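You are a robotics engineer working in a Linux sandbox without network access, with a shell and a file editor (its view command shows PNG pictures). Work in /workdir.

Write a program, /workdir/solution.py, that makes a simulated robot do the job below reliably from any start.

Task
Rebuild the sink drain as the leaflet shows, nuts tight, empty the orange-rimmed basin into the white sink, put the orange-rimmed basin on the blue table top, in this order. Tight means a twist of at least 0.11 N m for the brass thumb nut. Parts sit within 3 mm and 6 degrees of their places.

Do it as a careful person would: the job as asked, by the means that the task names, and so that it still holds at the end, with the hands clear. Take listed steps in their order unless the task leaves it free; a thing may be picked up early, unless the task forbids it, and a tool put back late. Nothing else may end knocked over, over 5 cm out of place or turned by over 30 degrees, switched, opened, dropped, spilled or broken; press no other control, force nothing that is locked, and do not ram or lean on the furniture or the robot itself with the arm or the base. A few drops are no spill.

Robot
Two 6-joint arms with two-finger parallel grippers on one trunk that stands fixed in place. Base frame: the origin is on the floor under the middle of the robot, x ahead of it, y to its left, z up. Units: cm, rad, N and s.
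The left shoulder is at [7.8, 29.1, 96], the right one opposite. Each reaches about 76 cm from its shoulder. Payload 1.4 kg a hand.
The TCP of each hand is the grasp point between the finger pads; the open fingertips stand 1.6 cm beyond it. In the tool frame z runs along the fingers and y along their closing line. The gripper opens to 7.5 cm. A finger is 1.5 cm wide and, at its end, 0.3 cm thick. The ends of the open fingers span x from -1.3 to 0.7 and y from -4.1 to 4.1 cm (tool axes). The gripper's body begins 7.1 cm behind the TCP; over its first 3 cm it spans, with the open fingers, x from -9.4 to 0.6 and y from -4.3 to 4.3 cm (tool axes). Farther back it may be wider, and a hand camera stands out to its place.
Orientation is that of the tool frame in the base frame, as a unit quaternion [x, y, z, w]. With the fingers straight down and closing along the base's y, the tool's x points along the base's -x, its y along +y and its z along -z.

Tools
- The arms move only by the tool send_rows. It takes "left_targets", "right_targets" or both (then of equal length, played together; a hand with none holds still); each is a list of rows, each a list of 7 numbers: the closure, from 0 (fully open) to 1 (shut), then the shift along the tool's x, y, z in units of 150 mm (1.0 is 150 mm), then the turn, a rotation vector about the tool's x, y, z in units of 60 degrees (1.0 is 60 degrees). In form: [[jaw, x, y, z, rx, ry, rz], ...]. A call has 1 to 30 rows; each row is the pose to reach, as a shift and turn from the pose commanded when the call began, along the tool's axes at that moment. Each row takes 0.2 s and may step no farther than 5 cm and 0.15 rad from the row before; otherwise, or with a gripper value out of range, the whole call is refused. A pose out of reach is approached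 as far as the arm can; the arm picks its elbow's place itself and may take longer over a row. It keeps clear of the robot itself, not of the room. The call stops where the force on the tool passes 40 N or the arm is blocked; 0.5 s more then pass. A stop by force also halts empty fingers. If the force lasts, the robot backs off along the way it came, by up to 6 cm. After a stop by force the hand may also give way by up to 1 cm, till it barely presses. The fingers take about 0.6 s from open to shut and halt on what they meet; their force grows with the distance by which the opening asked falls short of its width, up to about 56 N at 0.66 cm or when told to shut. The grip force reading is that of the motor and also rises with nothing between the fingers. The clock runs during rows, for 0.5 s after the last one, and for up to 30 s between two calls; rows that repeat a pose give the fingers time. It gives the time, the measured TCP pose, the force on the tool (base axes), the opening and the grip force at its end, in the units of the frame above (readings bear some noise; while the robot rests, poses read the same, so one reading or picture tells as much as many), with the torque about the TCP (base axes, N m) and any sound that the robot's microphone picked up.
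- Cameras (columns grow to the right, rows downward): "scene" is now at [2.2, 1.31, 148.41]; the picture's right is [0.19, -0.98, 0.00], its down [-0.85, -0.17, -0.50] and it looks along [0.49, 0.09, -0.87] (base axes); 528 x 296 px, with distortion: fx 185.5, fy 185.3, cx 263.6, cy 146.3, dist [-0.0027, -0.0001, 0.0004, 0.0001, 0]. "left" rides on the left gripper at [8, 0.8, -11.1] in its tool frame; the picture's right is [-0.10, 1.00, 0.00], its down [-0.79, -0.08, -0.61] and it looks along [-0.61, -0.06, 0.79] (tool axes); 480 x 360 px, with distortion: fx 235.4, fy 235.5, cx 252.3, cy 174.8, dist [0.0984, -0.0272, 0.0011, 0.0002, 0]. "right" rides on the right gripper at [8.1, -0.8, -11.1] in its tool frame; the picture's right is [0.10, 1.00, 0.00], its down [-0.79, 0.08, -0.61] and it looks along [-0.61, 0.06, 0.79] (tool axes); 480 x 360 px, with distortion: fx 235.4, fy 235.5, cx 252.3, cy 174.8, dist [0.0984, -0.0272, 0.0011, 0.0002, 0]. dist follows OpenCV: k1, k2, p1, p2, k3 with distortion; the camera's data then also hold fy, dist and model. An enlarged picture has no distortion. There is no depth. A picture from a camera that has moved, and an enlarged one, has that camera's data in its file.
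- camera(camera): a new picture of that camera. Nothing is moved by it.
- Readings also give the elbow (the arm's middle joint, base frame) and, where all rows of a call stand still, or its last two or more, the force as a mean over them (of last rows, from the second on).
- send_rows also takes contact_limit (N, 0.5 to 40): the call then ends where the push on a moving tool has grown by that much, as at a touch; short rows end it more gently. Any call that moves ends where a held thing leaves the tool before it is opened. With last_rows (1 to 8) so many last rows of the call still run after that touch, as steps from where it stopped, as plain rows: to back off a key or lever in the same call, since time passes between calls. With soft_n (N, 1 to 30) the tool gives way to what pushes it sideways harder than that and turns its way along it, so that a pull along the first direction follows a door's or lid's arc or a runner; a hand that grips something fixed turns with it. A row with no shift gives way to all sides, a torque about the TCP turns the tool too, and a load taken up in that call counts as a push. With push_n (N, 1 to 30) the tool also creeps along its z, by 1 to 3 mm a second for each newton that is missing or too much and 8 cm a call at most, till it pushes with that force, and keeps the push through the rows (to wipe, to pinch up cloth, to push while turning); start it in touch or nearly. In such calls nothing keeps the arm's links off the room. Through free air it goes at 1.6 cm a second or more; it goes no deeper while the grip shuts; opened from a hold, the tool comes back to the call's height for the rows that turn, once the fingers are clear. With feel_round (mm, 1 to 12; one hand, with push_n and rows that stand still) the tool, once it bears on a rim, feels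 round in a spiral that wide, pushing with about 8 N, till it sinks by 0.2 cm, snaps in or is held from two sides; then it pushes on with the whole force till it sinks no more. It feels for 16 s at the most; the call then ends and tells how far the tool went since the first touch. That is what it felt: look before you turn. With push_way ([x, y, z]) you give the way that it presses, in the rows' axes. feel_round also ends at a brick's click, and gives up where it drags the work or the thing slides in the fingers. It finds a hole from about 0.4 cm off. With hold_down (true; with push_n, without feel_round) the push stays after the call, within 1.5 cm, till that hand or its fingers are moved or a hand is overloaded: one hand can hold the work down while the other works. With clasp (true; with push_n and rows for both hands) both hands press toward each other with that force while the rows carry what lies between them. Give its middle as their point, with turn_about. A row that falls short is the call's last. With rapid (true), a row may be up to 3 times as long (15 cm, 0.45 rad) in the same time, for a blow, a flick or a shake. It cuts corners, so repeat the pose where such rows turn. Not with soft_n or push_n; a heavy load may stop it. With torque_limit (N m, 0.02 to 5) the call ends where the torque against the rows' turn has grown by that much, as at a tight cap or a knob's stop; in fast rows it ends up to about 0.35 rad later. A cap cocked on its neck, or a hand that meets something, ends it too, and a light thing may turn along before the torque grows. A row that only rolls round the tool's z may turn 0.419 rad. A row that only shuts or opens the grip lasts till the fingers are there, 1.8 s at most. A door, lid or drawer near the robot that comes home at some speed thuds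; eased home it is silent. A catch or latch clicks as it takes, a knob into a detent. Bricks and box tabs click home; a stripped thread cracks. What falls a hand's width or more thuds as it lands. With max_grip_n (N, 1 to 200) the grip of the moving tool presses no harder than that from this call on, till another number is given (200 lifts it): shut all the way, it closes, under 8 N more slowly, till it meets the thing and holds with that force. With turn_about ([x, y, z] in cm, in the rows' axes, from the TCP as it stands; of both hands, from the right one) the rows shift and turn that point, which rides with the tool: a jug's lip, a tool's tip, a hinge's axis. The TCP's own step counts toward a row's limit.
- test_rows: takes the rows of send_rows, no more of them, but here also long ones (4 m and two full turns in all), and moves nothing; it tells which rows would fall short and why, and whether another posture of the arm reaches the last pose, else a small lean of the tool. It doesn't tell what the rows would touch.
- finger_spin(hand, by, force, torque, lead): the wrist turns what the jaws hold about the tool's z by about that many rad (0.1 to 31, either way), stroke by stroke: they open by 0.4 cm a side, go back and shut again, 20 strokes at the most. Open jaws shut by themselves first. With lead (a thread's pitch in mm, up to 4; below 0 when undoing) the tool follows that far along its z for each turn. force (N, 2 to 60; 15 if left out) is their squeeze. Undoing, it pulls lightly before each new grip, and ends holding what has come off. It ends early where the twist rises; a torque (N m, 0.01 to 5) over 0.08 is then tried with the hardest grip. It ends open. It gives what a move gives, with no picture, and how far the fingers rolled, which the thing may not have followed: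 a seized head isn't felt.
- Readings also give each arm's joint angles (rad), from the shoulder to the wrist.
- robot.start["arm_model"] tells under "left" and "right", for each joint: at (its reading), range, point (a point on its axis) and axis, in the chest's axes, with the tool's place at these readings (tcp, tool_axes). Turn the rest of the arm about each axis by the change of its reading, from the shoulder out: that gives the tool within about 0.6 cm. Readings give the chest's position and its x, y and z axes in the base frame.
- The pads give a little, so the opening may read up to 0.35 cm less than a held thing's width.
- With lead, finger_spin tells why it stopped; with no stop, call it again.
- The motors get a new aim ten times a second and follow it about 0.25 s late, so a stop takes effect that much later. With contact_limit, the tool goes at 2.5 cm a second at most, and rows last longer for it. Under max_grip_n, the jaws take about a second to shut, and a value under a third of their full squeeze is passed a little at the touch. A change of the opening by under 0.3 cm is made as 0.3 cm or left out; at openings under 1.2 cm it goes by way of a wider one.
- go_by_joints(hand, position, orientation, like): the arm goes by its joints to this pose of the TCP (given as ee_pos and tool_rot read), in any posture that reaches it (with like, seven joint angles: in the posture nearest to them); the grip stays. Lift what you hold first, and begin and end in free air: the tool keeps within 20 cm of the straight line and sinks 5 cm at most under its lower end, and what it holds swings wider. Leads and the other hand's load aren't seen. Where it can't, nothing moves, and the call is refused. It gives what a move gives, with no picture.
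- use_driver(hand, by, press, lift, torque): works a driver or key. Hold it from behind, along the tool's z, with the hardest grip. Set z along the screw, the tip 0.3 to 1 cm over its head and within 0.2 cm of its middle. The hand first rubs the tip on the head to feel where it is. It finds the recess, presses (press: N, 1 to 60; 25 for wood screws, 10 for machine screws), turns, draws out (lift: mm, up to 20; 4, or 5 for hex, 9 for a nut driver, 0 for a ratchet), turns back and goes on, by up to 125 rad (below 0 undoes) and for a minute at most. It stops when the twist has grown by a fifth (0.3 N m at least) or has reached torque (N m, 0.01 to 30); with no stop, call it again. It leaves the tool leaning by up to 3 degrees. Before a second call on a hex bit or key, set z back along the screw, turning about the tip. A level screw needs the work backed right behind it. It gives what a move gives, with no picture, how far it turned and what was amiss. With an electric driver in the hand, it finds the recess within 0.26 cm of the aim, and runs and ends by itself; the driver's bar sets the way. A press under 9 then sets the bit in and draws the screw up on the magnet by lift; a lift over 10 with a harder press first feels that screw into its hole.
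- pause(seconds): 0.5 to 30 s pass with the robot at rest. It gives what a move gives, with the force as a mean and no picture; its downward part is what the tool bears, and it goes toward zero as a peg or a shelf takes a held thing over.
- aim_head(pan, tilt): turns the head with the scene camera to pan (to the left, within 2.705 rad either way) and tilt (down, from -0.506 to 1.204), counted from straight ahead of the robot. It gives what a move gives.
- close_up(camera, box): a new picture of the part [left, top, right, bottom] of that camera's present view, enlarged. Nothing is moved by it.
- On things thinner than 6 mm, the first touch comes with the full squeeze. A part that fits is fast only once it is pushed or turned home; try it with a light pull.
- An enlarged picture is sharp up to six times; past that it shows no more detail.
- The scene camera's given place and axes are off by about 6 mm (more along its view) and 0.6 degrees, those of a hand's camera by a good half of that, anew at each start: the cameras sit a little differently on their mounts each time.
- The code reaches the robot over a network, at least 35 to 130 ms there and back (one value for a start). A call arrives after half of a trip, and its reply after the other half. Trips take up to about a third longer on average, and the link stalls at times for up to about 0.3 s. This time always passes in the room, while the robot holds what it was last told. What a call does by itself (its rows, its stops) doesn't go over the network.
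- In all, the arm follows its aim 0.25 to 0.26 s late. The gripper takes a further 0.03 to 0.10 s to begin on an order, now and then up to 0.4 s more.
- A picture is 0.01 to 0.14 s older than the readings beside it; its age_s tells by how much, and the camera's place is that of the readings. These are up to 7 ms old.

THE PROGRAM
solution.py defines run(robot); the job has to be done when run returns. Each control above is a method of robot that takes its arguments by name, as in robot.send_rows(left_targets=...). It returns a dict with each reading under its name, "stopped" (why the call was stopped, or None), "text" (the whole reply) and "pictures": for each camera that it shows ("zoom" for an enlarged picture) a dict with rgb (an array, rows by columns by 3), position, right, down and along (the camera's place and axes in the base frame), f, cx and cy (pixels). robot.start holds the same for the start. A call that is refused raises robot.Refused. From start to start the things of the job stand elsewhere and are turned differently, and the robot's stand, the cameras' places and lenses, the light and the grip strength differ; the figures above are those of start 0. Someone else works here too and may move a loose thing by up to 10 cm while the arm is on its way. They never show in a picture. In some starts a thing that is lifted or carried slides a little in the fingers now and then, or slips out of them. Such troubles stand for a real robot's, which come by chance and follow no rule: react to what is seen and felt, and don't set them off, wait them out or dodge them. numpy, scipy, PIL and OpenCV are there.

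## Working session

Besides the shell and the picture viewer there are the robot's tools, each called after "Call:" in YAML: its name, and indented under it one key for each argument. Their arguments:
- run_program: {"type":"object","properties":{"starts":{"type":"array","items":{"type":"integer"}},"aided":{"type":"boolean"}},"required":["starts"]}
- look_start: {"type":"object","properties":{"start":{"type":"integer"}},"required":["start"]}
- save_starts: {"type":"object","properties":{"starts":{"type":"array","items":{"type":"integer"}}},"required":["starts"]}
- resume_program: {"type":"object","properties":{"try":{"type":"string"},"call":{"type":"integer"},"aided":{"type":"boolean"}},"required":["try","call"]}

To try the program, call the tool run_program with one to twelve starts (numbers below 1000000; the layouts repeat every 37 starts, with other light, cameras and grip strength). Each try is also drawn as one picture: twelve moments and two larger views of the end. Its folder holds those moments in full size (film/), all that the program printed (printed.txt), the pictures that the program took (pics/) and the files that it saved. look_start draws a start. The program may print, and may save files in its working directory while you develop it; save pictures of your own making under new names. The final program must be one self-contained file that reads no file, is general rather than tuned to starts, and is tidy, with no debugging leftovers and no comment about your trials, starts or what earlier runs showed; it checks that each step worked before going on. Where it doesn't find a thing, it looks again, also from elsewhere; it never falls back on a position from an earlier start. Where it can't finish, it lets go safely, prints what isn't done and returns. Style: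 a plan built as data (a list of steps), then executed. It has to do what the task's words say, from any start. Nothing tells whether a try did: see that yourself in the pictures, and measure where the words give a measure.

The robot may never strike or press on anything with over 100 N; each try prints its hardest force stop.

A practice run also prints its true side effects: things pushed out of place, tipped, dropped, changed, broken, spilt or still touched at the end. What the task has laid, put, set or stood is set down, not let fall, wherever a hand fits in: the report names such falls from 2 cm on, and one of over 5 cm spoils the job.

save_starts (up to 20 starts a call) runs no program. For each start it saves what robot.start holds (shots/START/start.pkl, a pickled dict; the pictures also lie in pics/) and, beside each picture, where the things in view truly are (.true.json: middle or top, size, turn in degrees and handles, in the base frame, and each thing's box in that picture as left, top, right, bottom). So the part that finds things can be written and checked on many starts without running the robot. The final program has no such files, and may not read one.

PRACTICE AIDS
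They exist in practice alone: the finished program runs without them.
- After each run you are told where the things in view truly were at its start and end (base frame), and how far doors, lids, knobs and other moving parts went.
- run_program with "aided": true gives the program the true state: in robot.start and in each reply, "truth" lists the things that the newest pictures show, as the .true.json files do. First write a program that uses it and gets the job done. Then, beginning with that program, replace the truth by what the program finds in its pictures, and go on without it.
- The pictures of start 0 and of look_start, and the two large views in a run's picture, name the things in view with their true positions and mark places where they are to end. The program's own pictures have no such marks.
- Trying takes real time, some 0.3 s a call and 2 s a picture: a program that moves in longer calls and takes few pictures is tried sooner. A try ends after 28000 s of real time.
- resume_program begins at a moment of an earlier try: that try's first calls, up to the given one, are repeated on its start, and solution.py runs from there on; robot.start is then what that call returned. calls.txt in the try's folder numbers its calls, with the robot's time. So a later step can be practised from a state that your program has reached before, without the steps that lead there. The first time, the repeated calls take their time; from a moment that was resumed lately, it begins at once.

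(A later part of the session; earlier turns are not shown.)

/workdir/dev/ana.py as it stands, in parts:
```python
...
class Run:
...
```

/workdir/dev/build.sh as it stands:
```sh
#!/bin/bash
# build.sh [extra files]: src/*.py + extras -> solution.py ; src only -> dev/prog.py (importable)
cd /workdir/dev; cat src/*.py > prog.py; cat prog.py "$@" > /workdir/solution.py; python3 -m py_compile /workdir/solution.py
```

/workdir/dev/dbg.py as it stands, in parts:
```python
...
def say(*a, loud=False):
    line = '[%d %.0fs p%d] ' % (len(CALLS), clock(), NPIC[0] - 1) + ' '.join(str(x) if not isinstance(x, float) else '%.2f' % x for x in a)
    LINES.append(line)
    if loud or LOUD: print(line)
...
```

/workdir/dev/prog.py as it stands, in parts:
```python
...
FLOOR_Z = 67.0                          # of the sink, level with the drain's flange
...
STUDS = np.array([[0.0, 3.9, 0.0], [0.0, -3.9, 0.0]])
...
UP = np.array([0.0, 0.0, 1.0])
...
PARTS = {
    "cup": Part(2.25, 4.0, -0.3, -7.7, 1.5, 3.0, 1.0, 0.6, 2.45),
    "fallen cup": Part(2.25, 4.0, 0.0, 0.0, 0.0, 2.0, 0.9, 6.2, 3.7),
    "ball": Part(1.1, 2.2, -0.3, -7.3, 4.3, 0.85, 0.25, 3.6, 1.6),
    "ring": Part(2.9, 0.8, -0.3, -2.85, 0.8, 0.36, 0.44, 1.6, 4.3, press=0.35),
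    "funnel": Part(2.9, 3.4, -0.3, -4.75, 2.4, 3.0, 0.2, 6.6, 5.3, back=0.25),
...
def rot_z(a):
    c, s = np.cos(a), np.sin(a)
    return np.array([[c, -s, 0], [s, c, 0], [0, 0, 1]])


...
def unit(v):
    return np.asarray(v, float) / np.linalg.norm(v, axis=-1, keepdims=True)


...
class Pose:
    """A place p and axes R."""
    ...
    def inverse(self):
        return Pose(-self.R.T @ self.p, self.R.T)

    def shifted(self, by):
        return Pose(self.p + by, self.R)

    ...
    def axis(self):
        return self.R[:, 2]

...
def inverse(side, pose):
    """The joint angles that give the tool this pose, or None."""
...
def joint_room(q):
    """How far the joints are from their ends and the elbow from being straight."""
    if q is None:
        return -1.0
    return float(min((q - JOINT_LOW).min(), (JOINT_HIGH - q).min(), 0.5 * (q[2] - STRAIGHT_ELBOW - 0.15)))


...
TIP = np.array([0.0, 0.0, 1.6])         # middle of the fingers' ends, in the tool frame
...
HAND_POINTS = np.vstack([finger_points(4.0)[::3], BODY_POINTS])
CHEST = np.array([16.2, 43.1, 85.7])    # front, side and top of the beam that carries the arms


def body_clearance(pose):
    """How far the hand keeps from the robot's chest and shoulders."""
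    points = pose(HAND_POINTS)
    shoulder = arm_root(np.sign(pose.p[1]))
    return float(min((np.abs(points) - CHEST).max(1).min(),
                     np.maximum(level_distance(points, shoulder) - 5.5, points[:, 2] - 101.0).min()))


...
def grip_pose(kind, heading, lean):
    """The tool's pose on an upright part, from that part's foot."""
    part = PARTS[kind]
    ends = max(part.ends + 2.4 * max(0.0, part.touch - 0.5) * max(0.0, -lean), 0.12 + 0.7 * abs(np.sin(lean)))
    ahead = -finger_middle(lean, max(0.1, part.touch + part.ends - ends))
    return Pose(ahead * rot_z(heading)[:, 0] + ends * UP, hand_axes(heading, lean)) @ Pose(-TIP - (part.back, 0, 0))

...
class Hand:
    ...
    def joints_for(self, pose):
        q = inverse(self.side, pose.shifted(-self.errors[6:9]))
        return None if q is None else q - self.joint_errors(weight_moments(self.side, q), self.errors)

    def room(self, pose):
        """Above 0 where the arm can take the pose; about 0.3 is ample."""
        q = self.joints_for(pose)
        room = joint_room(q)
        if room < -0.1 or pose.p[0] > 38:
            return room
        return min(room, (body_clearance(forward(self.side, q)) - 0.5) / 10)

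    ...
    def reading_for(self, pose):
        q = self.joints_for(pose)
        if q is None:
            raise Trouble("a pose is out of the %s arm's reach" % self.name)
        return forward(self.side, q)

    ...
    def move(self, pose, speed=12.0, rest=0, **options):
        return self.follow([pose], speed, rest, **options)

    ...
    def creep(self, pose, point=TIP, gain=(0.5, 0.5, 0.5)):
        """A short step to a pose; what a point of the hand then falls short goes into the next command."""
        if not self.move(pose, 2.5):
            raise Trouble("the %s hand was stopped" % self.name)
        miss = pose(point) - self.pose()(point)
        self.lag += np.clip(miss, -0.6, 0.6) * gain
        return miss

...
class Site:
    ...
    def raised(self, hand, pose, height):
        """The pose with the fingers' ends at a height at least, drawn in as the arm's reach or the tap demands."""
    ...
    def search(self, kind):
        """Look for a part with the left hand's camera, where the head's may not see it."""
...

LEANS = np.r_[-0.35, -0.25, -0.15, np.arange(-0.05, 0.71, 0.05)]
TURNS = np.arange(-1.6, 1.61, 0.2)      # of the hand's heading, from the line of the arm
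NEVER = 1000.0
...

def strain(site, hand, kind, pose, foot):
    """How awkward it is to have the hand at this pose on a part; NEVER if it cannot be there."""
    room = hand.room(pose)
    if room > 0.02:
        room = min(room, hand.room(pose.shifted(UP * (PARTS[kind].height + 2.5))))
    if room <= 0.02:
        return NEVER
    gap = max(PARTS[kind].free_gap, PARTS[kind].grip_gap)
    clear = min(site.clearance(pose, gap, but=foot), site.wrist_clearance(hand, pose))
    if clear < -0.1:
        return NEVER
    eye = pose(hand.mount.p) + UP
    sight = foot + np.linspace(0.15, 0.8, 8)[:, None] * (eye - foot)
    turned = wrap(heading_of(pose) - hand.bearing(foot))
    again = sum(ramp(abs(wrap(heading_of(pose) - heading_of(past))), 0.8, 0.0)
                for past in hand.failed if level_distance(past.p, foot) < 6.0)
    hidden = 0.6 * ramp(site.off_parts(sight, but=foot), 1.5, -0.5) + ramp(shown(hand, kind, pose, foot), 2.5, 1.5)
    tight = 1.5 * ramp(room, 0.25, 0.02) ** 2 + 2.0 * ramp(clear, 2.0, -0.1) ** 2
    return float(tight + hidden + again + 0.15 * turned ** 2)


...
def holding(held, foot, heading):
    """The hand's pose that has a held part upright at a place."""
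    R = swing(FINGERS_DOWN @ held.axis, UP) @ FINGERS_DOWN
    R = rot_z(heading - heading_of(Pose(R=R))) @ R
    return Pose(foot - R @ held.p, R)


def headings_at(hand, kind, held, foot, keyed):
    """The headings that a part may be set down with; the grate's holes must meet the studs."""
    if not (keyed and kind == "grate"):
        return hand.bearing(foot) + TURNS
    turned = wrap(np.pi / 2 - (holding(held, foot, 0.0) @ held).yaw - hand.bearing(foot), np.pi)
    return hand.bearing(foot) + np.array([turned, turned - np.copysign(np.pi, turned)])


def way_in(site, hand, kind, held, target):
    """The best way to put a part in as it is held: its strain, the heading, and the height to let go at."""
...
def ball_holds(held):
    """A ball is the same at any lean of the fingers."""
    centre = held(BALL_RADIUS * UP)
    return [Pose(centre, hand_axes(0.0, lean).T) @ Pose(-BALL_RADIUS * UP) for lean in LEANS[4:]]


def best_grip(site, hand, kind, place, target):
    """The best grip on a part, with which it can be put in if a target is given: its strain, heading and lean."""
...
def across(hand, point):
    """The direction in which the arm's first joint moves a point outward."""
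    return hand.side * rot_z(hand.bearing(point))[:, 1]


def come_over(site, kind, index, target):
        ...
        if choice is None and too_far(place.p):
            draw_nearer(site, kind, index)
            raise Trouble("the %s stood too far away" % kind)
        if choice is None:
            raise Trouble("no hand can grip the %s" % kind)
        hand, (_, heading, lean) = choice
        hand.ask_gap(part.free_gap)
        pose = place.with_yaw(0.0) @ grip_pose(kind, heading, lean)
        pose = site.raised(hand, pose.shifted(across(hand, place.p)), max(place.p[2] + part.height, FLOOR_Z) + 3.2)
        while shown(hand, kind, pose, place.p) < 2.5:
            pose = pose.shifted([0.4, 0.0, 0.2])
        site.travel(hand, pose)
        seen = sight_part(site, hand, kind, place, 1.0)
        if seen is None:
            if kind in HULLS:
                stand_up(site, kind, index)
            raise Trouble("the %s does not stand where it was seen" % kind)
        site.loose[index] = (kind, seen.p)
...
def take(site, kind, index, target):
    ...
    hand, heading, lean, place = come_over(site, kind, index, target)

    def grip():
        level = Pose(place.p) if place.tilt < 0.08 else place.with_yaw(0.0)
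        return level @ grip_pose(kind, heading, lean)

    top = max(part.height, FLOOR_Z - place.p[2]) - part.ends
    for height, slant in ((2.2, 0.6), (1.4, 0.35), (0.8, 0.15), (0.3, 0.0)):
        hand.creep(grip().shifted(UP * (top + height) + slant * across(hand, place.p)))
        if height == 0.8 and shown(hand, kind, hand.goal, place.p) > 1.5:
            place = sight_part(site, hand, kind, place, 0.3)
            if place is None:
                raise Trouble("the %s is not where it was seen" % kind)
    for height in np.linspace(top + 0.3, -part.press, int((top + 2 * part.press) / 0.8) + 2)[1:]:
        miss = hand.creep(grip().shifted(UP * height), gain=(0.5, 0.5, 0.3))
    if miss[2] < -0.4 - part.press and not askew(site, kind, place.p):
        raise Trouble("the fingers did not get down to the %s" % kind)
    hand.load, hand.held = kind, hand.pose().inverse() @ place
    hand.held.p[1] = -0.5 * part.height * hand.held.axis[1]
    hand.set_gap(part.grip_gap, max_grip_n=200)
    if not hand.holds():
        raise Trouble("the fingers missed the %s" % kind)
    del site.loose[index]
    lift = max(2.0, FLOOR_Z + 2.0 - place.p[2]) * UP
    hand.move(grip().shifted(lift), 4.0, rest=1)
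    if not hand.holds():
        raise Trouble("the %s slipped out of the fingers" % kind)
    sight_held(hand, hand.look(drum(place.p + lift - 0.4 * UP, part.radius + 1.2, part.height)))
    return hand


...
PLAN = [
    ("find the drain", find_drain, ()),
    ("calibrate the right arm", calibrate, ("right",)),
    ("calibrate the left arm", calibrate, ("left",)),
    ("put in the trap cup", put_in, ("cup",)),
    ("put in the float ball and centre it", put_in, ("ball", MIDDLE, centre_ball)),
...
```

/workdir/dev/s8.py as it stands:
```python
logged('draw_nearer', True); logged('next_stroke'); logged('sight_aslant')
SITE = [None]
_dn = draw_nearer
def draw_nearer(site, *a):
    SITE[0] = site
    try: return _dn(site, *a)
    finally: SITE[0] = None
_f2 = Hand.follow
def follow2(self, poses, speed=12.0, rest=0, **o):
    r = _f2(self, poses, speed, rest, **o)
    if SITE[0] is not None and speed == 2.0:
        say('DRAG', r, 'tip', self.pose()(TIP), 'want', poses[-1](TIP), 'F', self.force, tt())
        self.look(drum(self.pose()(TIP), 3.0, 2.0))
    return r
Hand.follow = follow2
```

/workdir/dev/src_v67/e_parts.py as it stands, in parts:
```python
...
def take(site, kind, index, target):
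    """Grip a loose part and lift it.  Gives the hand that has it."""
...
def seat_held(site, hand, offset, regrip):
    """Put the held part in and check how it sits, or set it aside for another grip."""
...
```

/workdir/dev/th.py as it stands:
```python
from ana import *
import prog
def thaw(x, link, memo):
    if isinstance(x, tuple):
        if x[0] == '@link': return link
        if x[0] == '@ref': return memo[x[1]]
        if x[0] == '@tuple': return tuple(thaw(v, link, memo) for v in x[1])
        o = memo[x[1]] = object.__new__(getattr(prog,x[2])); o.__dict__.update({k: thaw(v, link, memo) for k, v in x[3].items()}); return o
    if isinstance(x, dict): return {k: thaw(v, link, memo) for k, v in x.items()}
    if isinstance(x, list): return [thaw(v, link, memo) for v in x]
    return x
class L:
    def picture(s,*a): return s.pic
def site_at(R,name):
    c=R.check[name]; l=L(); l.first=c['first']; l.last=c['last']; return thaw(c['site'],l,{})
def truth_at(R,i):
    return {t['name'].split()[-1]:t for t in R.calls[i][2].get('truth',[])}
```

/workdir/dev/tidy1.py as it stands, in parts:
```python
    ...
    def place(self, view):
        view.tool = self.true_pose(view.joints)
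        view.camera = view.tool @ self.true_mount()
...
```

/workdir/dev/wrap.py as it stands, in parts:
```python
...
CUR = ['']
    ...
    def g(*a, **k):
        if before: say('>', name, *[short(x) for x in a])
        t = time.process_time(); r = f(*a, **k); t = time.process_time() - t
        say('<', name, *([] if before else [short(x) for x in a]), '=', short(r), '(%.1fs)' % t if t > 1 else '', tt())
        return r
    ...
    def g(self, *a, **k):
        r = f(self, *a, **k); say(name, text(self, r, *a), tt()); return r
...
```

```bash
cd /workdir/dev; python3 - <<'EOF'
import re
def sub(f,a,b):
    s=open(f).read(); assert s.count(a)==1,(f,a,s.count(a)); open(f,'w').write(s.replace(a,b))
sub('src/a_base.py','''CHEST = np.array([16.2, 43.1, 85.7])    # front, side and top of the beam that carries the arms
''','''CHEST = np.array([16.2, 43.1, 85.7])    # front, side and top of the beam that carries the arms
CHEST_FOOT = 80.0
''')
sub('src/a_base.py','''    return float(min((np.abs(points) - CHEST).max(1).min(),
''','''    return float(min(np.maximum((np.abs(points) - CHEST).max(1), CHEST_FOOT - points[:, 2]).min(),
''')
sub('src/e_parts.py','''LEANS = np.r_[-0.35, -0.25, -0.15, np.arange(-0.05, 0.71, 0.05)]
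''','''LEANS = np.r_[np.arange(-0.55, -0.1, 0.1), np.arange(-0.05, 0.71, 0.05)]
''')
sub('src/e_parts.py','''for lean in LEANS[4:]]''','''for lean in LEANS[LEANS > -0.01]]''')
sub('src/e_parts.py','''def strain(site, hand, kind, pose, foot):''','''def lifted(pose, height):
    """A grip's pose higher up.  Fingers that reach back toward the chest come and go along their own length."""
    reach_back = pose.axis[0] < -0.3 and pose.p[0] < CHEST[0] + 6.0
    return pose.shifted(height * (pose.axis / pose.axis[2] if reach_back and height > 0 else UP))


def strain(site, hand, kind, pose, foot):''')
sub('src/e_parts.py','''hand.room(pose.shifted(UP * (PARTS[kind].height + 2.5))))''','''hand.room(lifted(pose, PARTS[kind].height + 2.5)))''')
sub('src/e_parts.py','''        pose = site.raised(hand, pose.shifted(across(hand, place.p)), max(place.p[2] + part.height, FLOOR_Z) + 3.2)
''','''        over = max(place.p[2] + part.height, FLOOR_Z) + 3.2
        pose = site.raised(hand, lifted(pose, over - pose(TIP)[2]).shifted(across(hand, place.p)), over)
''')
sub('src/e_parts.py','''        hand.creep(grip().shifted(UP * (top + height) + slant * across(hand, place.p)))
''','''        hand.creep(lifted(grip(), top + height).shifted(slant * across(hand, place.p)))
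''')
sub('src/e_parts.py','''        miss = hand.creep(grip().shifted(UP * height), gain=(0.5, 0.5, 0.3))
    if miss[2] < -0.4 - part.press''','''        miss = hand.creep(lifted(grip(), height), gain=(0.5, 0.5, 0.3))
    if miss[2] < -0.4 - part.press''')
sub('src/e_parts.py','''    lift = max(2.0, FLOOR_Z + 2.0 - place.p[2]) * UP
    hand.move(grip().shifted(lift), 4.0, rest=1)
''','''    lift = lifted(grip(), max(2.0, FLOOR_Z + 2.0 - place.p[2])).p - grip().p
    hand.move(grip().shifted(lift), 4.0, rest=1)
''')
EOF
./build.sh; cat > n2.py <<'EOF'
from fake import *
from prog import *
import prog, time
print(LEANS.round(2))
for st in ('36','73','110'):
    R=Run('069.'+st); site=site_at(R,'seen'); h=site.hands['left']
    foot=min((p for k,p in site.loose if k=='nut'),key=lambda p:p[0])
    print('==',st,'drain',site.drain.round(1),'foot',foot.round(2),'err',h.errors[:9].round(2), [(k,p[:2].round(0)) for k,p in site.loose])
    tgt=site.drain+STUDS[1]
    t=time.time(); print('with target',best_grip(site,h,'nut',Pose(foot),tgt)); g=best_grip(site,h,'nut',Pose(foot),None); print('without',g,time.time()-t)
    if g[0]<NEVER:
        pose=grip_pose('nut',g[1],g[2]).shifted(foot)
        for z in (0,1,2,3,4): 
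            p=lifted(pose,z); r=h.reading_for(p); print(z,r(TIP).round(2),'body %.2f joint %.2f'%(body_clearance(r),joint_room(h.joints_for(p))), 'cam',p(h.mount.p).round(1))
        held=pose.inverse()@Pose(foot)
        print('way_in',way_in(site,h,'nut',held,tgt))
        for angle in (180,150,210,120,240,90):
            f=site.drain+8.1*rot_z(np.radians(angle))[:,0]
            print(angle,min((round(strain(site,h,'nut',holding(held,f,x),f),2),round(x,2)) for x in headings_at(h,'nut',held,f,False)),end='; ')
        print()
EOF
python3 n2.py
```

```text
[-0.55 -0.45 -0.35 -0.25 -0.15 -0.05  0.    0.05  0.1   0.15  0.2   0.25  0.3   0.35  0.4   0.45  0.5   0.55  0.6   0.65  0.7 ]
== 36 drain [41.2 -0.4 67. ] foot [16.98 31.6  74.  ] err [-0.   -0.    0.01 -0.02  0.01 -0.04 -1.   -0.74  0.6 ] [('grate', array([41., 36.])), ('sieve', array([39., 22.])), ('funnel', array([56., 27.])), ('cup', array([23., 49.])), ('ring', array([38., 53.])), ('ball', array([19., 28.])), ('nut', array([17., 32.]))]
with target (np.float64(4.413715319912676), np.float64(0.14462941061808768), np.float64(-0.3500000000000001))
without (np.float64(3.9912129974681667), np.float64(0.14462941061808768), np.float64(-0.3500000000000001)) 0.3176267147064209
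0 [17.46 31.86 74.25] body 1.72 joint 0.59 cam [13.2 31.8 89.2]
1 [17.82 31.92 75.26] body 1.67 joint 0.60 cam [13.6 31.9 90.2]
2 [18.18 31.97 76.27] body 1.69 joint 0.62 cam [13.9 31.9 91.2]
3 [18.54 32.02 77.28] body 1.66 joint 0.65 cam [14.3 32.  92.2]
4 [18.9  32.07 78.29] body 1.73 joint 0.67 cam [14.7 32.  93.2]
way_in (np.float64(0.42250232244450914), np.float64(0.8265966472227881), np.float64(0.4))
180 (0.1, np.float64(-1.64)); 150 (0.02, np.float64(-1.15)); 210 (0.22, np.float64(0.31)); 120 (0.04, np.float64(-1.05)); 240 (0.38, np.float64(0.72)); 90 (0.15, np.float64(-1.57)); 
== 73 drain [42.4 -0.6 67. ] foot [18.06 31.43 74.  ] err [-0.01 -0.    0.01 -0.02  0.01 -0.05  0.23 -1.04  0.59] [('grate', array([42., 35.])), ('sieve', array([40., 22.])), ('funnel', array([57., 26.])), ('cup', array([24., 48.])), ('ring', array([40., 52.])), ('ball', array([21., 27.])), ('nut', array([18., 31.]))]
with target (np.float64(4.216209655243052), np.float64(0.11840472770225646), np.float64(-0.3500000000000001))
without (np.float64(3.801248569427104), np.float64(0.11840472770225646), np.float64(-0.3500000000000001)) 0.33037829399108887
0 [17.32 32.   74.24] body 1.59 joint 0.58 cam [14.3 31.9 89.2]
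1 [17.68 32.04 75.25] body 1.67 joint 0.60 cam [14.7 31.9 90.2]
2 [18.04 32.08 76.26] body 1.60 joint 0.62 cam [15.1 31.9 91.2]
3 [18.4  32.12 77.27] body 1.58 joint 0.64 cam [15.4 32.  92.2]
4 [18.76 32.16 78.28] body 1.65 joint 0.66 cam [15.8 32.  93.2]
way_in (np.float64(0.41496108581594837), np.float64(0.8412992409213345), np.float64(0.4))
180 (0.1, np.float64(-1.62)); 150 (0.02, np.float64(-1.13)); 210 (0.22, np.float64(0.33)); 120 (0.04, np.float64(-1.03)); 240 (0.38, np.float64(0.74)); 90 (0.15, np.float64(-1.55)); 
== 110 drain [42.8  0.1 67. ] foot [18.61 32.05 74.  ] err [-0.01 -0.    0.01 -0.02  0.   -0.05  0.62 -0.16  0.5 ] [('grate', array([43., 37.])), ('sieve', array([41., 23.])), ('funnel', array([58., 27.])), ('cup', array([25., 50.])), ('ring', array([40., 54.])), ('ball', array([21., 28.])), ('nut', array([19., 32.]))]
with target (np.float64(4.6920275866532535), np.float64(0.16130534002886224), np.float64(-0.3500000000000001))
without (np.float64(4.278027586653254), np.float64(0.16130534002886224), np.float64(-0.3500000000000001)) 0.2662537097930908
0 [17.41 31.72 74.36] body 1.59 joint 0.58 cam [14.7 32.3 89.2]
1 [17.76 31.78 75.37] body 1.54 joint 0.60 cam [15.1 32.4 90.2]
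2 [18.12 31.83 76.38] body 1.56 joint 0.62 cam [15.4 32.5 91.2]
3 [18.47 31.89 77.38] body 1.53 joint 0.64 cam [15.8 32.5 92.2]
4 [18.82 31.94 78.39] body 1.60 joint 0.67 cam [16.2 32.6 93.2]
way_in (np.float64(0.4139999999999998), np.float64(0.8567312772161734), np.float64(0.4))
180 (0.1, np.float64(-1.61)); 150 (0.02, np.float64(-1.12)); 210 (0.22, np.float64(0.35)); 120 (0.05, np.float64(-1.21)); 240 (0.38, np.float64(0.75)); 90 (0.15, np.float64(-1.54)); 
```

```bash
cd /workdir/dev; python3 - <<'EOF'
def sub(f,a,b):
    s=open(f).read(); assert s.count(a)==1,(f,a,s.count(a)); open(f,'w').write(s.replace(a,b))
sub('src/e_parts.py','''    """A grip's pose higher up.  Fingers that reach back toward the chest come and go along their own length."""
    reach_back = pose.axis[0] < -0.3 and pose.p[0] < CHEST[0] + 6.0
    return pose.shifted(height * (pose.axis / pose.axis[2] if reach_back and height > 0 else UP))
''','''    """A grip's pose higher up.  Fingers that reach back toward the chest come and go aslant."""
    if pose.axis[0] < -0.3 and pose.p[0] < CHEST[0] + 6.0 and height > 0:
        pose = pose.shifted(-0.6 * height * unit(pose.axis * [1, 1, 0]))
    return pose.shifted(height * UP)
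''')
EOF
cat > t22.py <<'EOF'
def near_nut(site):
    site.loose = [x for x in site.loose if x[0] != 'nut']
    site.search('nut')
    say('found', [(k, p.round(2)) for k, p in site.loose if k == 'nut'], loud=True)
    index = min((p[0], k) for k, (kind, p) in enumerate(site.loose) if kind == 'nut')[1]
    CUR[0] = 'nut'
    hand = take(site, 'nut', index, site.drain + STUDS[1])
    say('taken', hand.pose()(TIP), loud=True)
    seat_held(site, hand, STUDS[1], False)
PLAN[3] = ('near nut', near_nut, ())
STEPS = [0, 2, 3]
EOF
./build.sh dbg.py wrap.py s4.py s8.py t22.py; python3 n2.py | grep -v "^180"
```

```text
[-0.55 -0.45 -0.35 -0.25 -0.15 -0.05  0.    0.05  0.1   0.15  0.2   0.25  0.3   0.35  0.4   0.45  0.5   0.55  0.6   0.65  0.7 ]
== 36 drain [41.2 -0.4 67. ] foot [16.98 31.6  74.  ] err [-0.   -0.    0.01 -0.02  0.01 -0.04 -1.   -0.74  0.6 ] [('grate', array([41., 36.])), ('sieve', array([39., 22.])), ('funnel', array([56., 27.])), ('cup', array([23., 49.])), ('ring', array([38., 53.])), ('ball', array([19., 28.])), ('nut', array([17., 32.]))]
with target (np.float64(4.396900501648996), np.float64(0.14462941061808768), np.float64(-0.3500000000000001))
without (np.float64(3.9743981792044862), np.float64(0.14462941061808768), np.float64(-0.3500000000000001)) 0.19423627853393555
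0 [17.46 31.86 74.25] body 1.72 joint 0.59 cam [13.2 31.8 89.2]
1 [18.06 31.95 75.26] body 1.86 joint 0.61 cam [13.8 31.9 90.2]
2 [18.65 32.03 76.27] body 1.98 joint 0.64 cam [14.4 32.  91.2]
3 [19.24 32.12 77.28] body 2.18 joint 0.68 cam [15.  32.1 92.2]
4 [19.83 32.2  78.3 ] body 2.66 joint 0.71 cam [15.6 32.1 93.2]
way_in (np.float64(0.42250232244450914), np.float64(0.8265966472227881), np.float64(0.4))
== 73 drain [42.4 -0.6 67. ] foot [18.06 31.43 74.  ] err [-0.01 -0.    0.01 -0.02  0.01 -0.05  0.23 -1.04  0.59] [('grate', array([42., 35.])), ('sieve', array([40., 22.])), ('funnel', array([57., 26.])), ('cup', array([24., 48.])), ('ring', array([40., 52.])), ('ball', array([21., 27.])), ('nut', array([18., 31.]))]
with target (np.float64(4.216209655243052), np.float64(0.11840472770225646), np.float64(-0.3500000000000001))
without (np.float64(3.801248569427104), np.float64(0.11840472770225646), np.float64(-0.3500000000000001)) 0.19526052474975586
0 [17.32 32.   74.24] body 1.59 joint 0.58 cam [14.3 31.9 89.2]
1 [17.92 32.06 75.25] body 1.77 joint 0.61 cam [14.9 31.9 90.2]
2 [18.51 32.13 76.26] body 1.90 joint 0.64 cam [15.5 32.  91.2]
3 [19.1  32.2  77.28] body 2.15 joint 0.67 cam [16.1 32.1 92.2]
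4 [19.7  32.27 78.29] body 2.58 joint 0.70 cam [16.7 32.1 93.2]
way_in (np.float64(0.41496108581594837), np.float64(0.8412992409213345), np.float64(0.4))
== 110 drain [42.8  0.1 67. ] foot [18.61 32.05 74.  ] err [-0.01 -0.    0.01 -0.02  0.   -0.05  0.62 -0.16  0.5 ] [('grate', array([43., 37.])), ('sieve', array([41., 23.])), ('funnel', array([58., 27.])), ('cup', array([25., 50.])), ('ring', array([40., 54.])), ('ball', array([21., 28.])), ('nut', array([19., 32.]))]
with target (np.float64(4.6770051989365236), np.float64(0.16130534002886224), np.float64(-0.3500000000000001))
without (np.float64(4.263005198936524), np.float64(0.16130534002886224), np.float64(-0.3500000000000001)) 0.31546640396118164
0 [17.41 31.72 74.36] body 1.59 joint 0.58 cam [14.7 32.3 89.2]
1 [17.99 31.81 75.37] body 1.76 joint 0.61 cam [15.3 32.4 90.2]
2 [18.58 31.9  76.38] body 1.86 joint 0.64 cam [15.9 32.5 91.2]
3 [19.17 32.   77.39] body 2.05 joint 0.67 cam [16.5 32.6 92.2]
4 [19.75 32.09 78.4 ] body 2.53 joint 0.71 cam [17.1 32.7 93.2]
way_in (np.float64(0.4139999999999998), np.float64(0.8567312772161734), np.float64(0.4))
```

Call:
run_program:
  starts: [36,73,110]
  aided: true

```text
start 36: the program ran to its end; ended at 94 s after 63 calls; force stops 0; side effects: none; picture: runs/070_start36/film.png
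truly, at the start (base frame, cm): teal trap cup middle [23.5, 48.6, 76.0], turned -136.0 degrees; orange float ball middle [20.3, 27.7, 75.1], turned 178.0 degrees; black seal ring middle [38.7, 52.8, 74.4], turned -164.0 degrees; blue dip funnel middle [56.2, 27.1, 75.7], turned 178.0 degrees; yellow hair sieve middle [39.6, 22.2, 74.7], turned -126.0 degrees; cream drain grate middle [41.7, 35.8, 75.1], turned 96.0 degrees; brass thumb nut middle [49.5, 41.7, 74.7], turned 0.0 degrees; orange-rimmed basin middle [43.4, -41.1, 79.8], turned 163.0 degrees; blue table top top [52.9, 0.0, 74.0], turned -90.0 degrees; grey ball rest middle [25.9, 33.0, 74.2], turned -90.0 degrees
truly, at the end (base frame, cm): teal trap cup middle [23.5, 48.6, 76.0], turned -136.0 degrees; orange float ball middle [20.3, 27.7, 75.1], turned 178.0 degrees; black seal ring middle [38.7, 52.8, 74.4], turned -164.0 degrees; blue dip funnel middle [56.2, 27.1, 75.7], turned 178.0 degrees; yellow hair sieve middle [39.6, 22.2, 74.7], turned -126.0 degrees; cream drain grate middle [41.7, 35.8, 75.1], turned 96.0 degrees; brass thumb nut middle [49.5, 41.7, 74.7], turned 0.0 degrees; brass thumb nut middle [41.9, -3.9, 68.0], turned 50.0 degrees; orange-rimmed basin middle [43.4, -41.1, 79.8], turned 163.0 degrees; grey ball rest middle [25.9, 33.0, 74.2], turned -90.0 degrees
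[27 49s p13] found [('nut', array([16.98, 31.61, 74.  ]))]
[37 64s p15] taken [17.13 31.54 76.95]
[63 94s p18] DONE

start 73: the program ran to its end; ended at 89 s after 63 calls; force stops 0; side effects: none; picture: runs/070_start73/film.png
truly, at the start (base frame, cm): teal trap cup middle [23.5, 48.6, 76.0], turned -136.0 degrees; orange float ball middle [20.3, 27.7, 75.1], turned 178.0 degrees; black seal ring middle [38.7, 52.8, 74.4], turned -164.0 degrees; blue dip funnel middle [56.2, 27.1, 75.7], turned 178.0 degrees; yellow hair sieve middle [39.6, 22.2, 74.7], turned -126.0 degrees; cream drain grate middle [41.7, 35.8, 75.1], turned 96.0 degrees; brass thumb nut middle [49.5, 41.7, 74.7], turned 0.0 degrees; orange-rimmed basin middle [43.4, -41.1, 79.8], turned 163.0 degrees; blue table top top [52.9, 0.0, 74.0], turned -90.0 degrees; grey ball rest middle [25.9, 33.0, 74.2], turned -90.0 degrees
truly, at the end (base frame, cm): teal trap cup middle [23.5, 48.6, 76.0], turned -136.0 degrees; orange float ball middle [20.3, 27.7, 75.1], turned 178.0 degrees; black seal ring middle [38.7, 52.8, 74.4], turned -164.0 degrees; blue dip funnel middle [56.2, 27.1, 75.7], turned 178.0 degrees; yellow hair sieve middle [39.6, 22.2, 74.7], turned -126.0 degrees; cream drain grate middle [41.7, 35.8, 75.1], turned 96.0 degrees; brass thumb nut middle [49.5, 41.7, 74.7], turned 0.0 degrees; brass thumb nut middle [41.9, -3.9, 68.0], turned 47.0 degrees; orange-rimmed basin middle [43.4, -41.1, 79.8], turned 163.0 degrees; grey ball rest middle [25.9, 33.0, 74.2], turned -90.0 degrees
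[27 48s p13] found [('nut', array([18.08, 31.47, 74.  ]))]
[37 61s p15] taken [18.18 31.24 77.  ]
[63 89s p18] DONE

start 110: the program ran to its end; ended at 79 s after 52 calls; force stops 0; side effects: none; picture: runs/070_start110/film.png
truly, at the start (base frame, cm): teal trap cup middle [23.5, 48.6, 76.0], turned -136.0 degrees; orange float ball middle [20.3, 27.7, 75.1], turned 178.0 degrees; black seal ring middle [38.7, 52.8, 74.4], turned -164.0 degrees; blue dip funnel middle [56.2, 27.1, 75.7], turned 178.0 degrees; yellow hair sieve middle [39.6, 22.2, 74.7], turned -126.0 degrees; cream drain grate middle [41.7, 35.8, 75.1], turned 96.0 degrees; brass thumb nut middle [49.5, 41.7, 74.7], turned 0.0 degrees; orange-rimmed basin middle [43.4, -41.1, 79.8], turned 163.0 degrees; blue table top top [52.9, 0.0, 74.0], turned -90.0 degrees; grey ball rest middle [25.9, 33.0, 74.2], turned -90.0 degrees
truly, at the end (base frame, cm): teal trap cup middle [23.5, 48.6, 76.0], turned -136.0 degrees; orange float ball middle [20.3, 27.7, 75.1], turned 178.0 degrees; black seal ring middle [38.7, 52.8, 74.4], turned -164.0 degrees; blue dip funnel middle [56.2, 27.1, 75.7], turned 178.0 degrees; yellow hair sieve middle [39.6, 22.2, 74.7], turned -126.0 degrees; cream drain grate middle [41.7, 35.8, 75.1], turned 96.0 degrees; brass thumb nut middle [49.5, 41.7, 74.7], turned 0.0 degrees; brass thumb nut middle [41.9, -3.9, 68.0], turned 47.0 degrees; orange-rimmed basin middle [43.4, -41.1, 79.8], turned 163.0 degrees; grey ball rest middle [25.9, 33.0, 74.2], turned -90.0 degrees
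[27 48s p13] found [('nut', array([18.69, 32.15, 74.  ]))]
[37 61s p15] taken [18.74 32.15 76.79]
[52 79s p18] DONE
```

```bash
cd /workdir; for s in 36 73 110; do echo == $s; grep -v "fit#" runs/070_start$s/lines.txt | sed -n '/near nut/,/lower_in/p' | cut -c1-190; done | head -70; grep -il "out of reach" runs/070_start*/*.txt
```

```text
== 36
[24 44s p12] ===== near nut
[27 49s p13] found [('nut', array([16.98, 31.61, 74.  ]))]
[27 49s p13] > take  nut 6 [41.16 -4.33 67.  ]
[27 49s p13] < best_hand  nut P[16.98 31.61 74.  ] t0.00 [41.16 -4.33 67.  ] = (L (4.40 0.15 -0.35))  nut[49.5 41.7 74.7] y0.0 t0 nut2[17.9 31.8 74.7] y-2.0 t0
[29 55s p14] < sight_part  L nut P[16.98 31.61 74.  ] t0.00 1.00 = P[16.57 31.48 74.56] t0.00  nut[49.5 41.7 74.7] y0.0 t0 nut2[17.9 31.8 74.7] y-2.0 t0
[30 57s p14] creep l tip [17.63 32.38 78.12] miss [ 0.08 -0.13  0.04] F [ 0. -0.  0.] gap 3.21  nut[49.5 41.7 74.7] y0.0 t0 nut2[17.9 31.8 74.7] y-2.0 t0
[31 58s p14] creep l tip [17.32 31.95 77.46] miss [-0.05 -0.02 -0.1 ] F [-0. -0.  0.] gap 3.21  nut[49.5 41.7 74.7] y0.0 t0 nut2[17.9 31.8 74.7] y-2.0 t0
[32 59s p14] creep l tip [16.97 31.66 76.72] miss [-0.03  0.03  0.04] F [-1.  0.  1.] gap 3.21  nut[49.5 41.7 74.7] y0.0 t0 nut2[17.9 31.8 74.7] y-2.0 t0
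[33 60s p14] creep l tip [16.71 31.51 76.27] miss [-0.04 -0.02 -0.01] F [0. 0. 2.] gap 3.21  nut[49.5 41.7 74.7] y0.0 t0 nut2[17.9 31.8 74.7] y-2.0 t0
[34 61s p14] creep l tip [15.93 31.34 75.22] miss [ 0.09  0.05 -0.06] F [1. 0. 0.] gap 3.21  nut[49.5 41.7 74.7] y0.0 t0 nut2[17.9 31.8 74.7] y-2.0 t0
[35 62s p14] set_gap l 1.15 -> 1.59 40N nut[49.5 41.7 74.7] y0.0 t0 nut2[17.9 31.9 74.7] y12.0 t0
[37 64s p15] sight_held False p15 moved [0. 0. 0.] held [17.78 31.64 76.28] ax[ 0. -0.] yaw 0.1 nut[49.5 41.7 74.7] y0.0 t0 nut2[19.1 32.  76.5] y12.0 t0
[37 64s p15] < take = L  nut[49.5 41.7 74.7] y0.0 t0 nut2[19.1 32.  76.5] y12.0 t0
[37 64s p15] taken [17.13 31.54 76.95]
[37 64s p15] > lower_in  L [ 0.  -3.9  0. ] 0.83 0.40
== 73
[24 42s p12] ===== near nut
[27 48s p13] found [('nut', array([18.08, 31.47, 74.  ]))]
[27 48s p13] > take  nut 6 [42.42 -4.54 67.  ]
[27 48s p13] < best_hand  nut P[18.08 31.47 74.  ] t0.00 [42.42 -4.54 67.  ] = (L (4.17 0.12 -0.35))  nut[49.5 41.7 74.7] y0.0 t0 nut2[17.9 31.8 74.7] y-2.0 t0
[29 53s p14] < sight_part  L nut P[18.08 31.47 74.  ] t0.00 1.00 = P[17.71 31.23 74.53] t0.00  nut[49.5 41.7 74.7] y0.0 t0 nut2[17.9 31.8 74.7] y-2.0 t0
[30 54s p14] creep l tip [18.89 32.03 78.09] miss [-0.01 -0.05  0.04] F [ 1.  0. -0.] gap 3.24  nut[49.5 41.7 74.7] y0.0 t0 nut2[17.9 31.8 74.7] y-2.0 t0
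[31 55s p14] creep l tip [18.56 31.76 77.48] miss [-0.13 -0.09 -0.15] F [-0.  0.  2.] gap 3.24  nut[49.5 41.7 74.7] y0.0 t0 nut2[17.9 31.8 74.7] y-2.0 t0
[32 56s p14] creep l tip [18.17 31.5  76.82] miss [-0.08 -0.07 -0.09] F [1. 0. 0.] gap 3.24  nut[49.5 41.7 74.7] y0.0 t0 nut2[17.9 31.8 74.7] y-2.0 t0
[33 57s p14] creep l tip [17.8  31.28 76.15] miss [ 0.01 -0.03  0.08] F [0. 1. 2.] gap 3.24  nut[49.5 41.7 74.7] y0.0 t0 nut2[17.9 31.8 74.7] y-2.0 t0
[34 58s p14] creep l tip [17.19 31.09 75.09] miss [-0.03  0.08  0.04] F [1. 1. 1.] gap 3.24  nut[49.5 41.7 74.7] y0.0 t0 nut2[17.9 31.8 74.7] y-2.0 t0
[35 60s p14] set_gap l 1.15 -> 1.57 52N nut[49.5 41.7 74.7] y0.0 t0 nut2[17.9 31.9 74.7] y6.0 t1
[37 61s p15] sight_held False p15 moved [0. 0. 0.] held [18.71 31.3  76.44] ax[0.3 0. ] yaw 0.0 nut[49.5 41.7 74.7] y0.0 t0 nut2[18.9 32.  76.6] y6.0 t1
[37 61s p15] < take = L  nut[49.5 41.7 74.7] y0.0 t0 nut2[18.9 32.  76.6] y6.0 t1
[37 61s p15] taken [18.18 31.24 77.  ]
[37 61s p15] > lower_in  L [ 0.  -3.9  0. ] 0.84 0.40
== 110
[24 42s p12] ===== near nut
[27 48s p13] found [('nut', array([18.69, 32.15, 74.  ]))]
[27 48s p13] > take  nut 6 [42.77 -3.8  67.  ]
[27 48s p13] < best_hand  nut P[18.69 32.15 74.  ] t0.00 [42.77 -3.8  67.  ] = (L (4.58 0.17 -0.35))  nut[49.5 41.7 74.7] y0.0 t0 nut2[17.9 31.8 74.7] y-2.0 t0
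[29 53s p14] < sight_part  L nut P[18.69 32.15 74.  ] t0.00 1.00 = P[18.28 32.11 74.46] t0.00  nut[49.5 41.7 74.7] y0.0 t0 nut2[17.9 31.8 74.7] y-2.0 t0
[30 54s p14] creep l tip [19.33 32.91 78.  ] miss [0.07 0.   0.06] F [ 1.  0. -0.] gap 3.23  nut[49.5 41.7 74.7] y0.0 t0 nut2[17.9 31.8 74.7] y-2.0 t0
[31 55s p14] creep l tip [19.06 32.69 77.41] miss [-0.09 -0.1  -0.14] F [0. 0. 1.] gap 3.23  nut[49.5 41.7 74.7] y0.0 t0 nut2[17.9 31.8 74.7] y-2.0 t0
[32 56s p14] creep l tip [18.67 32.37 76.77] miss [-0.02 -0.04 -0.11] F [-0. -0.  1.] gap 3.23  nut[49.5 41.7 74.7] y0.0 t0 nut2[17.9 31.8 74.7] y-2.0 t0
[33 57s p14] creep l tip [18.44 32.15 76.11] miss [-0.06 -0.02  0.06] F [0. 0. 1.] gap 3.23  nut[49.5 41.7 74.7] y0.0 t0 nut2[17.9 31.8 74.7] y-2.0 t0
[34 58s p14] creep l tip [17.74 32.01 75.09] miss [-0.02  0.01 -0.03] F [ 1.  0. -1.] gap 3.23  nut[49.5 41.7 74.7] y0.0 t0 nut2[17.9 31.8 74.7] y-2.0 t0
[35 59s p14] set_gap l 1.15 -> 1.67 37N nut[49.5 41.7 74.7] y0.0 t0 nut2[17.9 31.9 74.7] y-2.0 t0
[37 61s p15] sight_held True p15 moved [ 0.08  0.01 -0.04] held [19.21 32.24 76.23] ax[-0.  0.] yaw -0.0 nut[49.5 41.7 74.7] y0.0 t0 nut2[18.9 32.  76.5] y-2.0 t0
[37 61s p15] < take = L  nut[49.5 41.7 74.7] y0.0 t0 nut2[18.9 32.  76.5] y-2.0 t0
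[37 61s p15] taken [18.74 32.15 76.79]
[37 61s p15] > lower_in  L [ 0.  -3.9  0. ] 0.86 0.40
```

```bash
cd /workdir/dev; ./build.sh; python3 unused.py; cat > n3.py <<'EOF'
from th import *
import prog, importlib.util, sys, glob, json
spec=importlib.util.spec_from_file_location('old','sol_v67.py'); old=importlib.util.module_from_spec(spec); sys.modules['old']=old; spec.loader.exec_module(old)
import th
R=Run('069.73'); new_site=site_at(R,'seen')
th.prog=old; old_site=site_at(R,'seen'); th.prog=prog
for s in (new_site,old_site): s.loose=[]; s.drain=np.array([45.,0,67])
for kind in ('nut','ball','cup','ring','sieve','grate'):
  for x in (18,20,22,24,27,35,55):
    row=[]
    for y in (22,31,40,50):
        foot=np.array([x,y,74.]); tgt=new_site.drain+(prog.STUDS[0] if kind=='nut' else 0)
        a=prog.best_grip(new_site,new_site.hands['left'],kind,prog.Pose(foot),None); b=old.best_grip(old_site,old_site.hands['left'],kind,old.Pose(foot),None)
        same=abs(a[1]-b[1])<1e-6 and abs(a[2]-b[2])<1e-6
        row.append('same' if same else '%.1f/%.1f/%.2f -> %.1f/%.1f/%.2f'%(*b,*a))
    if any(r!='same' for r in row): print(kind,x,row)
EOF
python3 n3.py
```

```text
2445 lines; >120: 0 >130: 0 120
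nut 18 ['1000.0/0.0/0.00 -> 3.5/0.0/-0.35', '1000.0/0.0/0.00 -> 3.6/-0.1/-0.55', '1000.0/0.0/0.00 -> 3.5/-0.1/-0.35', 'same']
nut 20 ['same', 'same', '2.3/0.2/-0.35 -> 2.3/0.4/-0.35', 'same']
ball 18 ['1000.0/0.0/0.00 -> 3.6/0.0/-0.35', '1000.0/0.0/0.00 -> 3.6/-0.1/-0.55', '1000.0/0.0/0.00 -> 3.5/-0.1/-0.35', 'same']
ball 20 ['same', 'same', '2.2/0.2/-0.35 -> 2.2/0.4/-0.35', 'same']
cup 18 ['same', '1000.0/0.0/0.00 -> 5.0/-0.1/-0.45', '1000.0/0.0/0.00 -> 4.5/-0.1/-0.35', 'same']
ring 18 ['1000.0/0.0/0.00 -> 3.6/0.0/-0.35', '1000.0/0.0/0.00 -> 3.6/-0.1/-0.55', '1000.0/0.0/0.00 -> 3.6/0.1/-0.35', 'same']
sieve 18 ['3.1/0.0/-0.05 -> 2.9/-0.2/-0.45', '1000.0/0.0/0.00 -> 3.1/-0.3/-0.45', '3.4/-0.1/-0.15 -> 3.2/-0.3/-0.45', 'same']
sieve 20 ['2.1/-0.5/-0.25 -> 2.1/-0.3/-0.35', 'same', '2.1/0.2/-0.35 -> 2.1/0.4/-0.35', 'same']
grate 18 ['1000.0/0.0/0.00 -> 3.8/0.0/-0.35', '1000.0/0.0/0.00 -> 3.8/0.1/-0.35', '1000.0/0.0/0.00 -> 3.7/-0.1/-0.35', 'same']
grate 20 ['2.3/-0.1/-0.35 -> 2.1/-0.3/-0.35', 'same', 'same', 'same']
```

```bash
cd /workdir/dev; cp /workdir/solution.py sol_v71.py; rm -rf src_v71; cp -r src src_v71; cmp prog.py /workdir/solution.py && echo plain; ls /workdir/runs | grep -E "start(147|16[0-9]|17[01]|184|283)$"
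```

```text
plain
```

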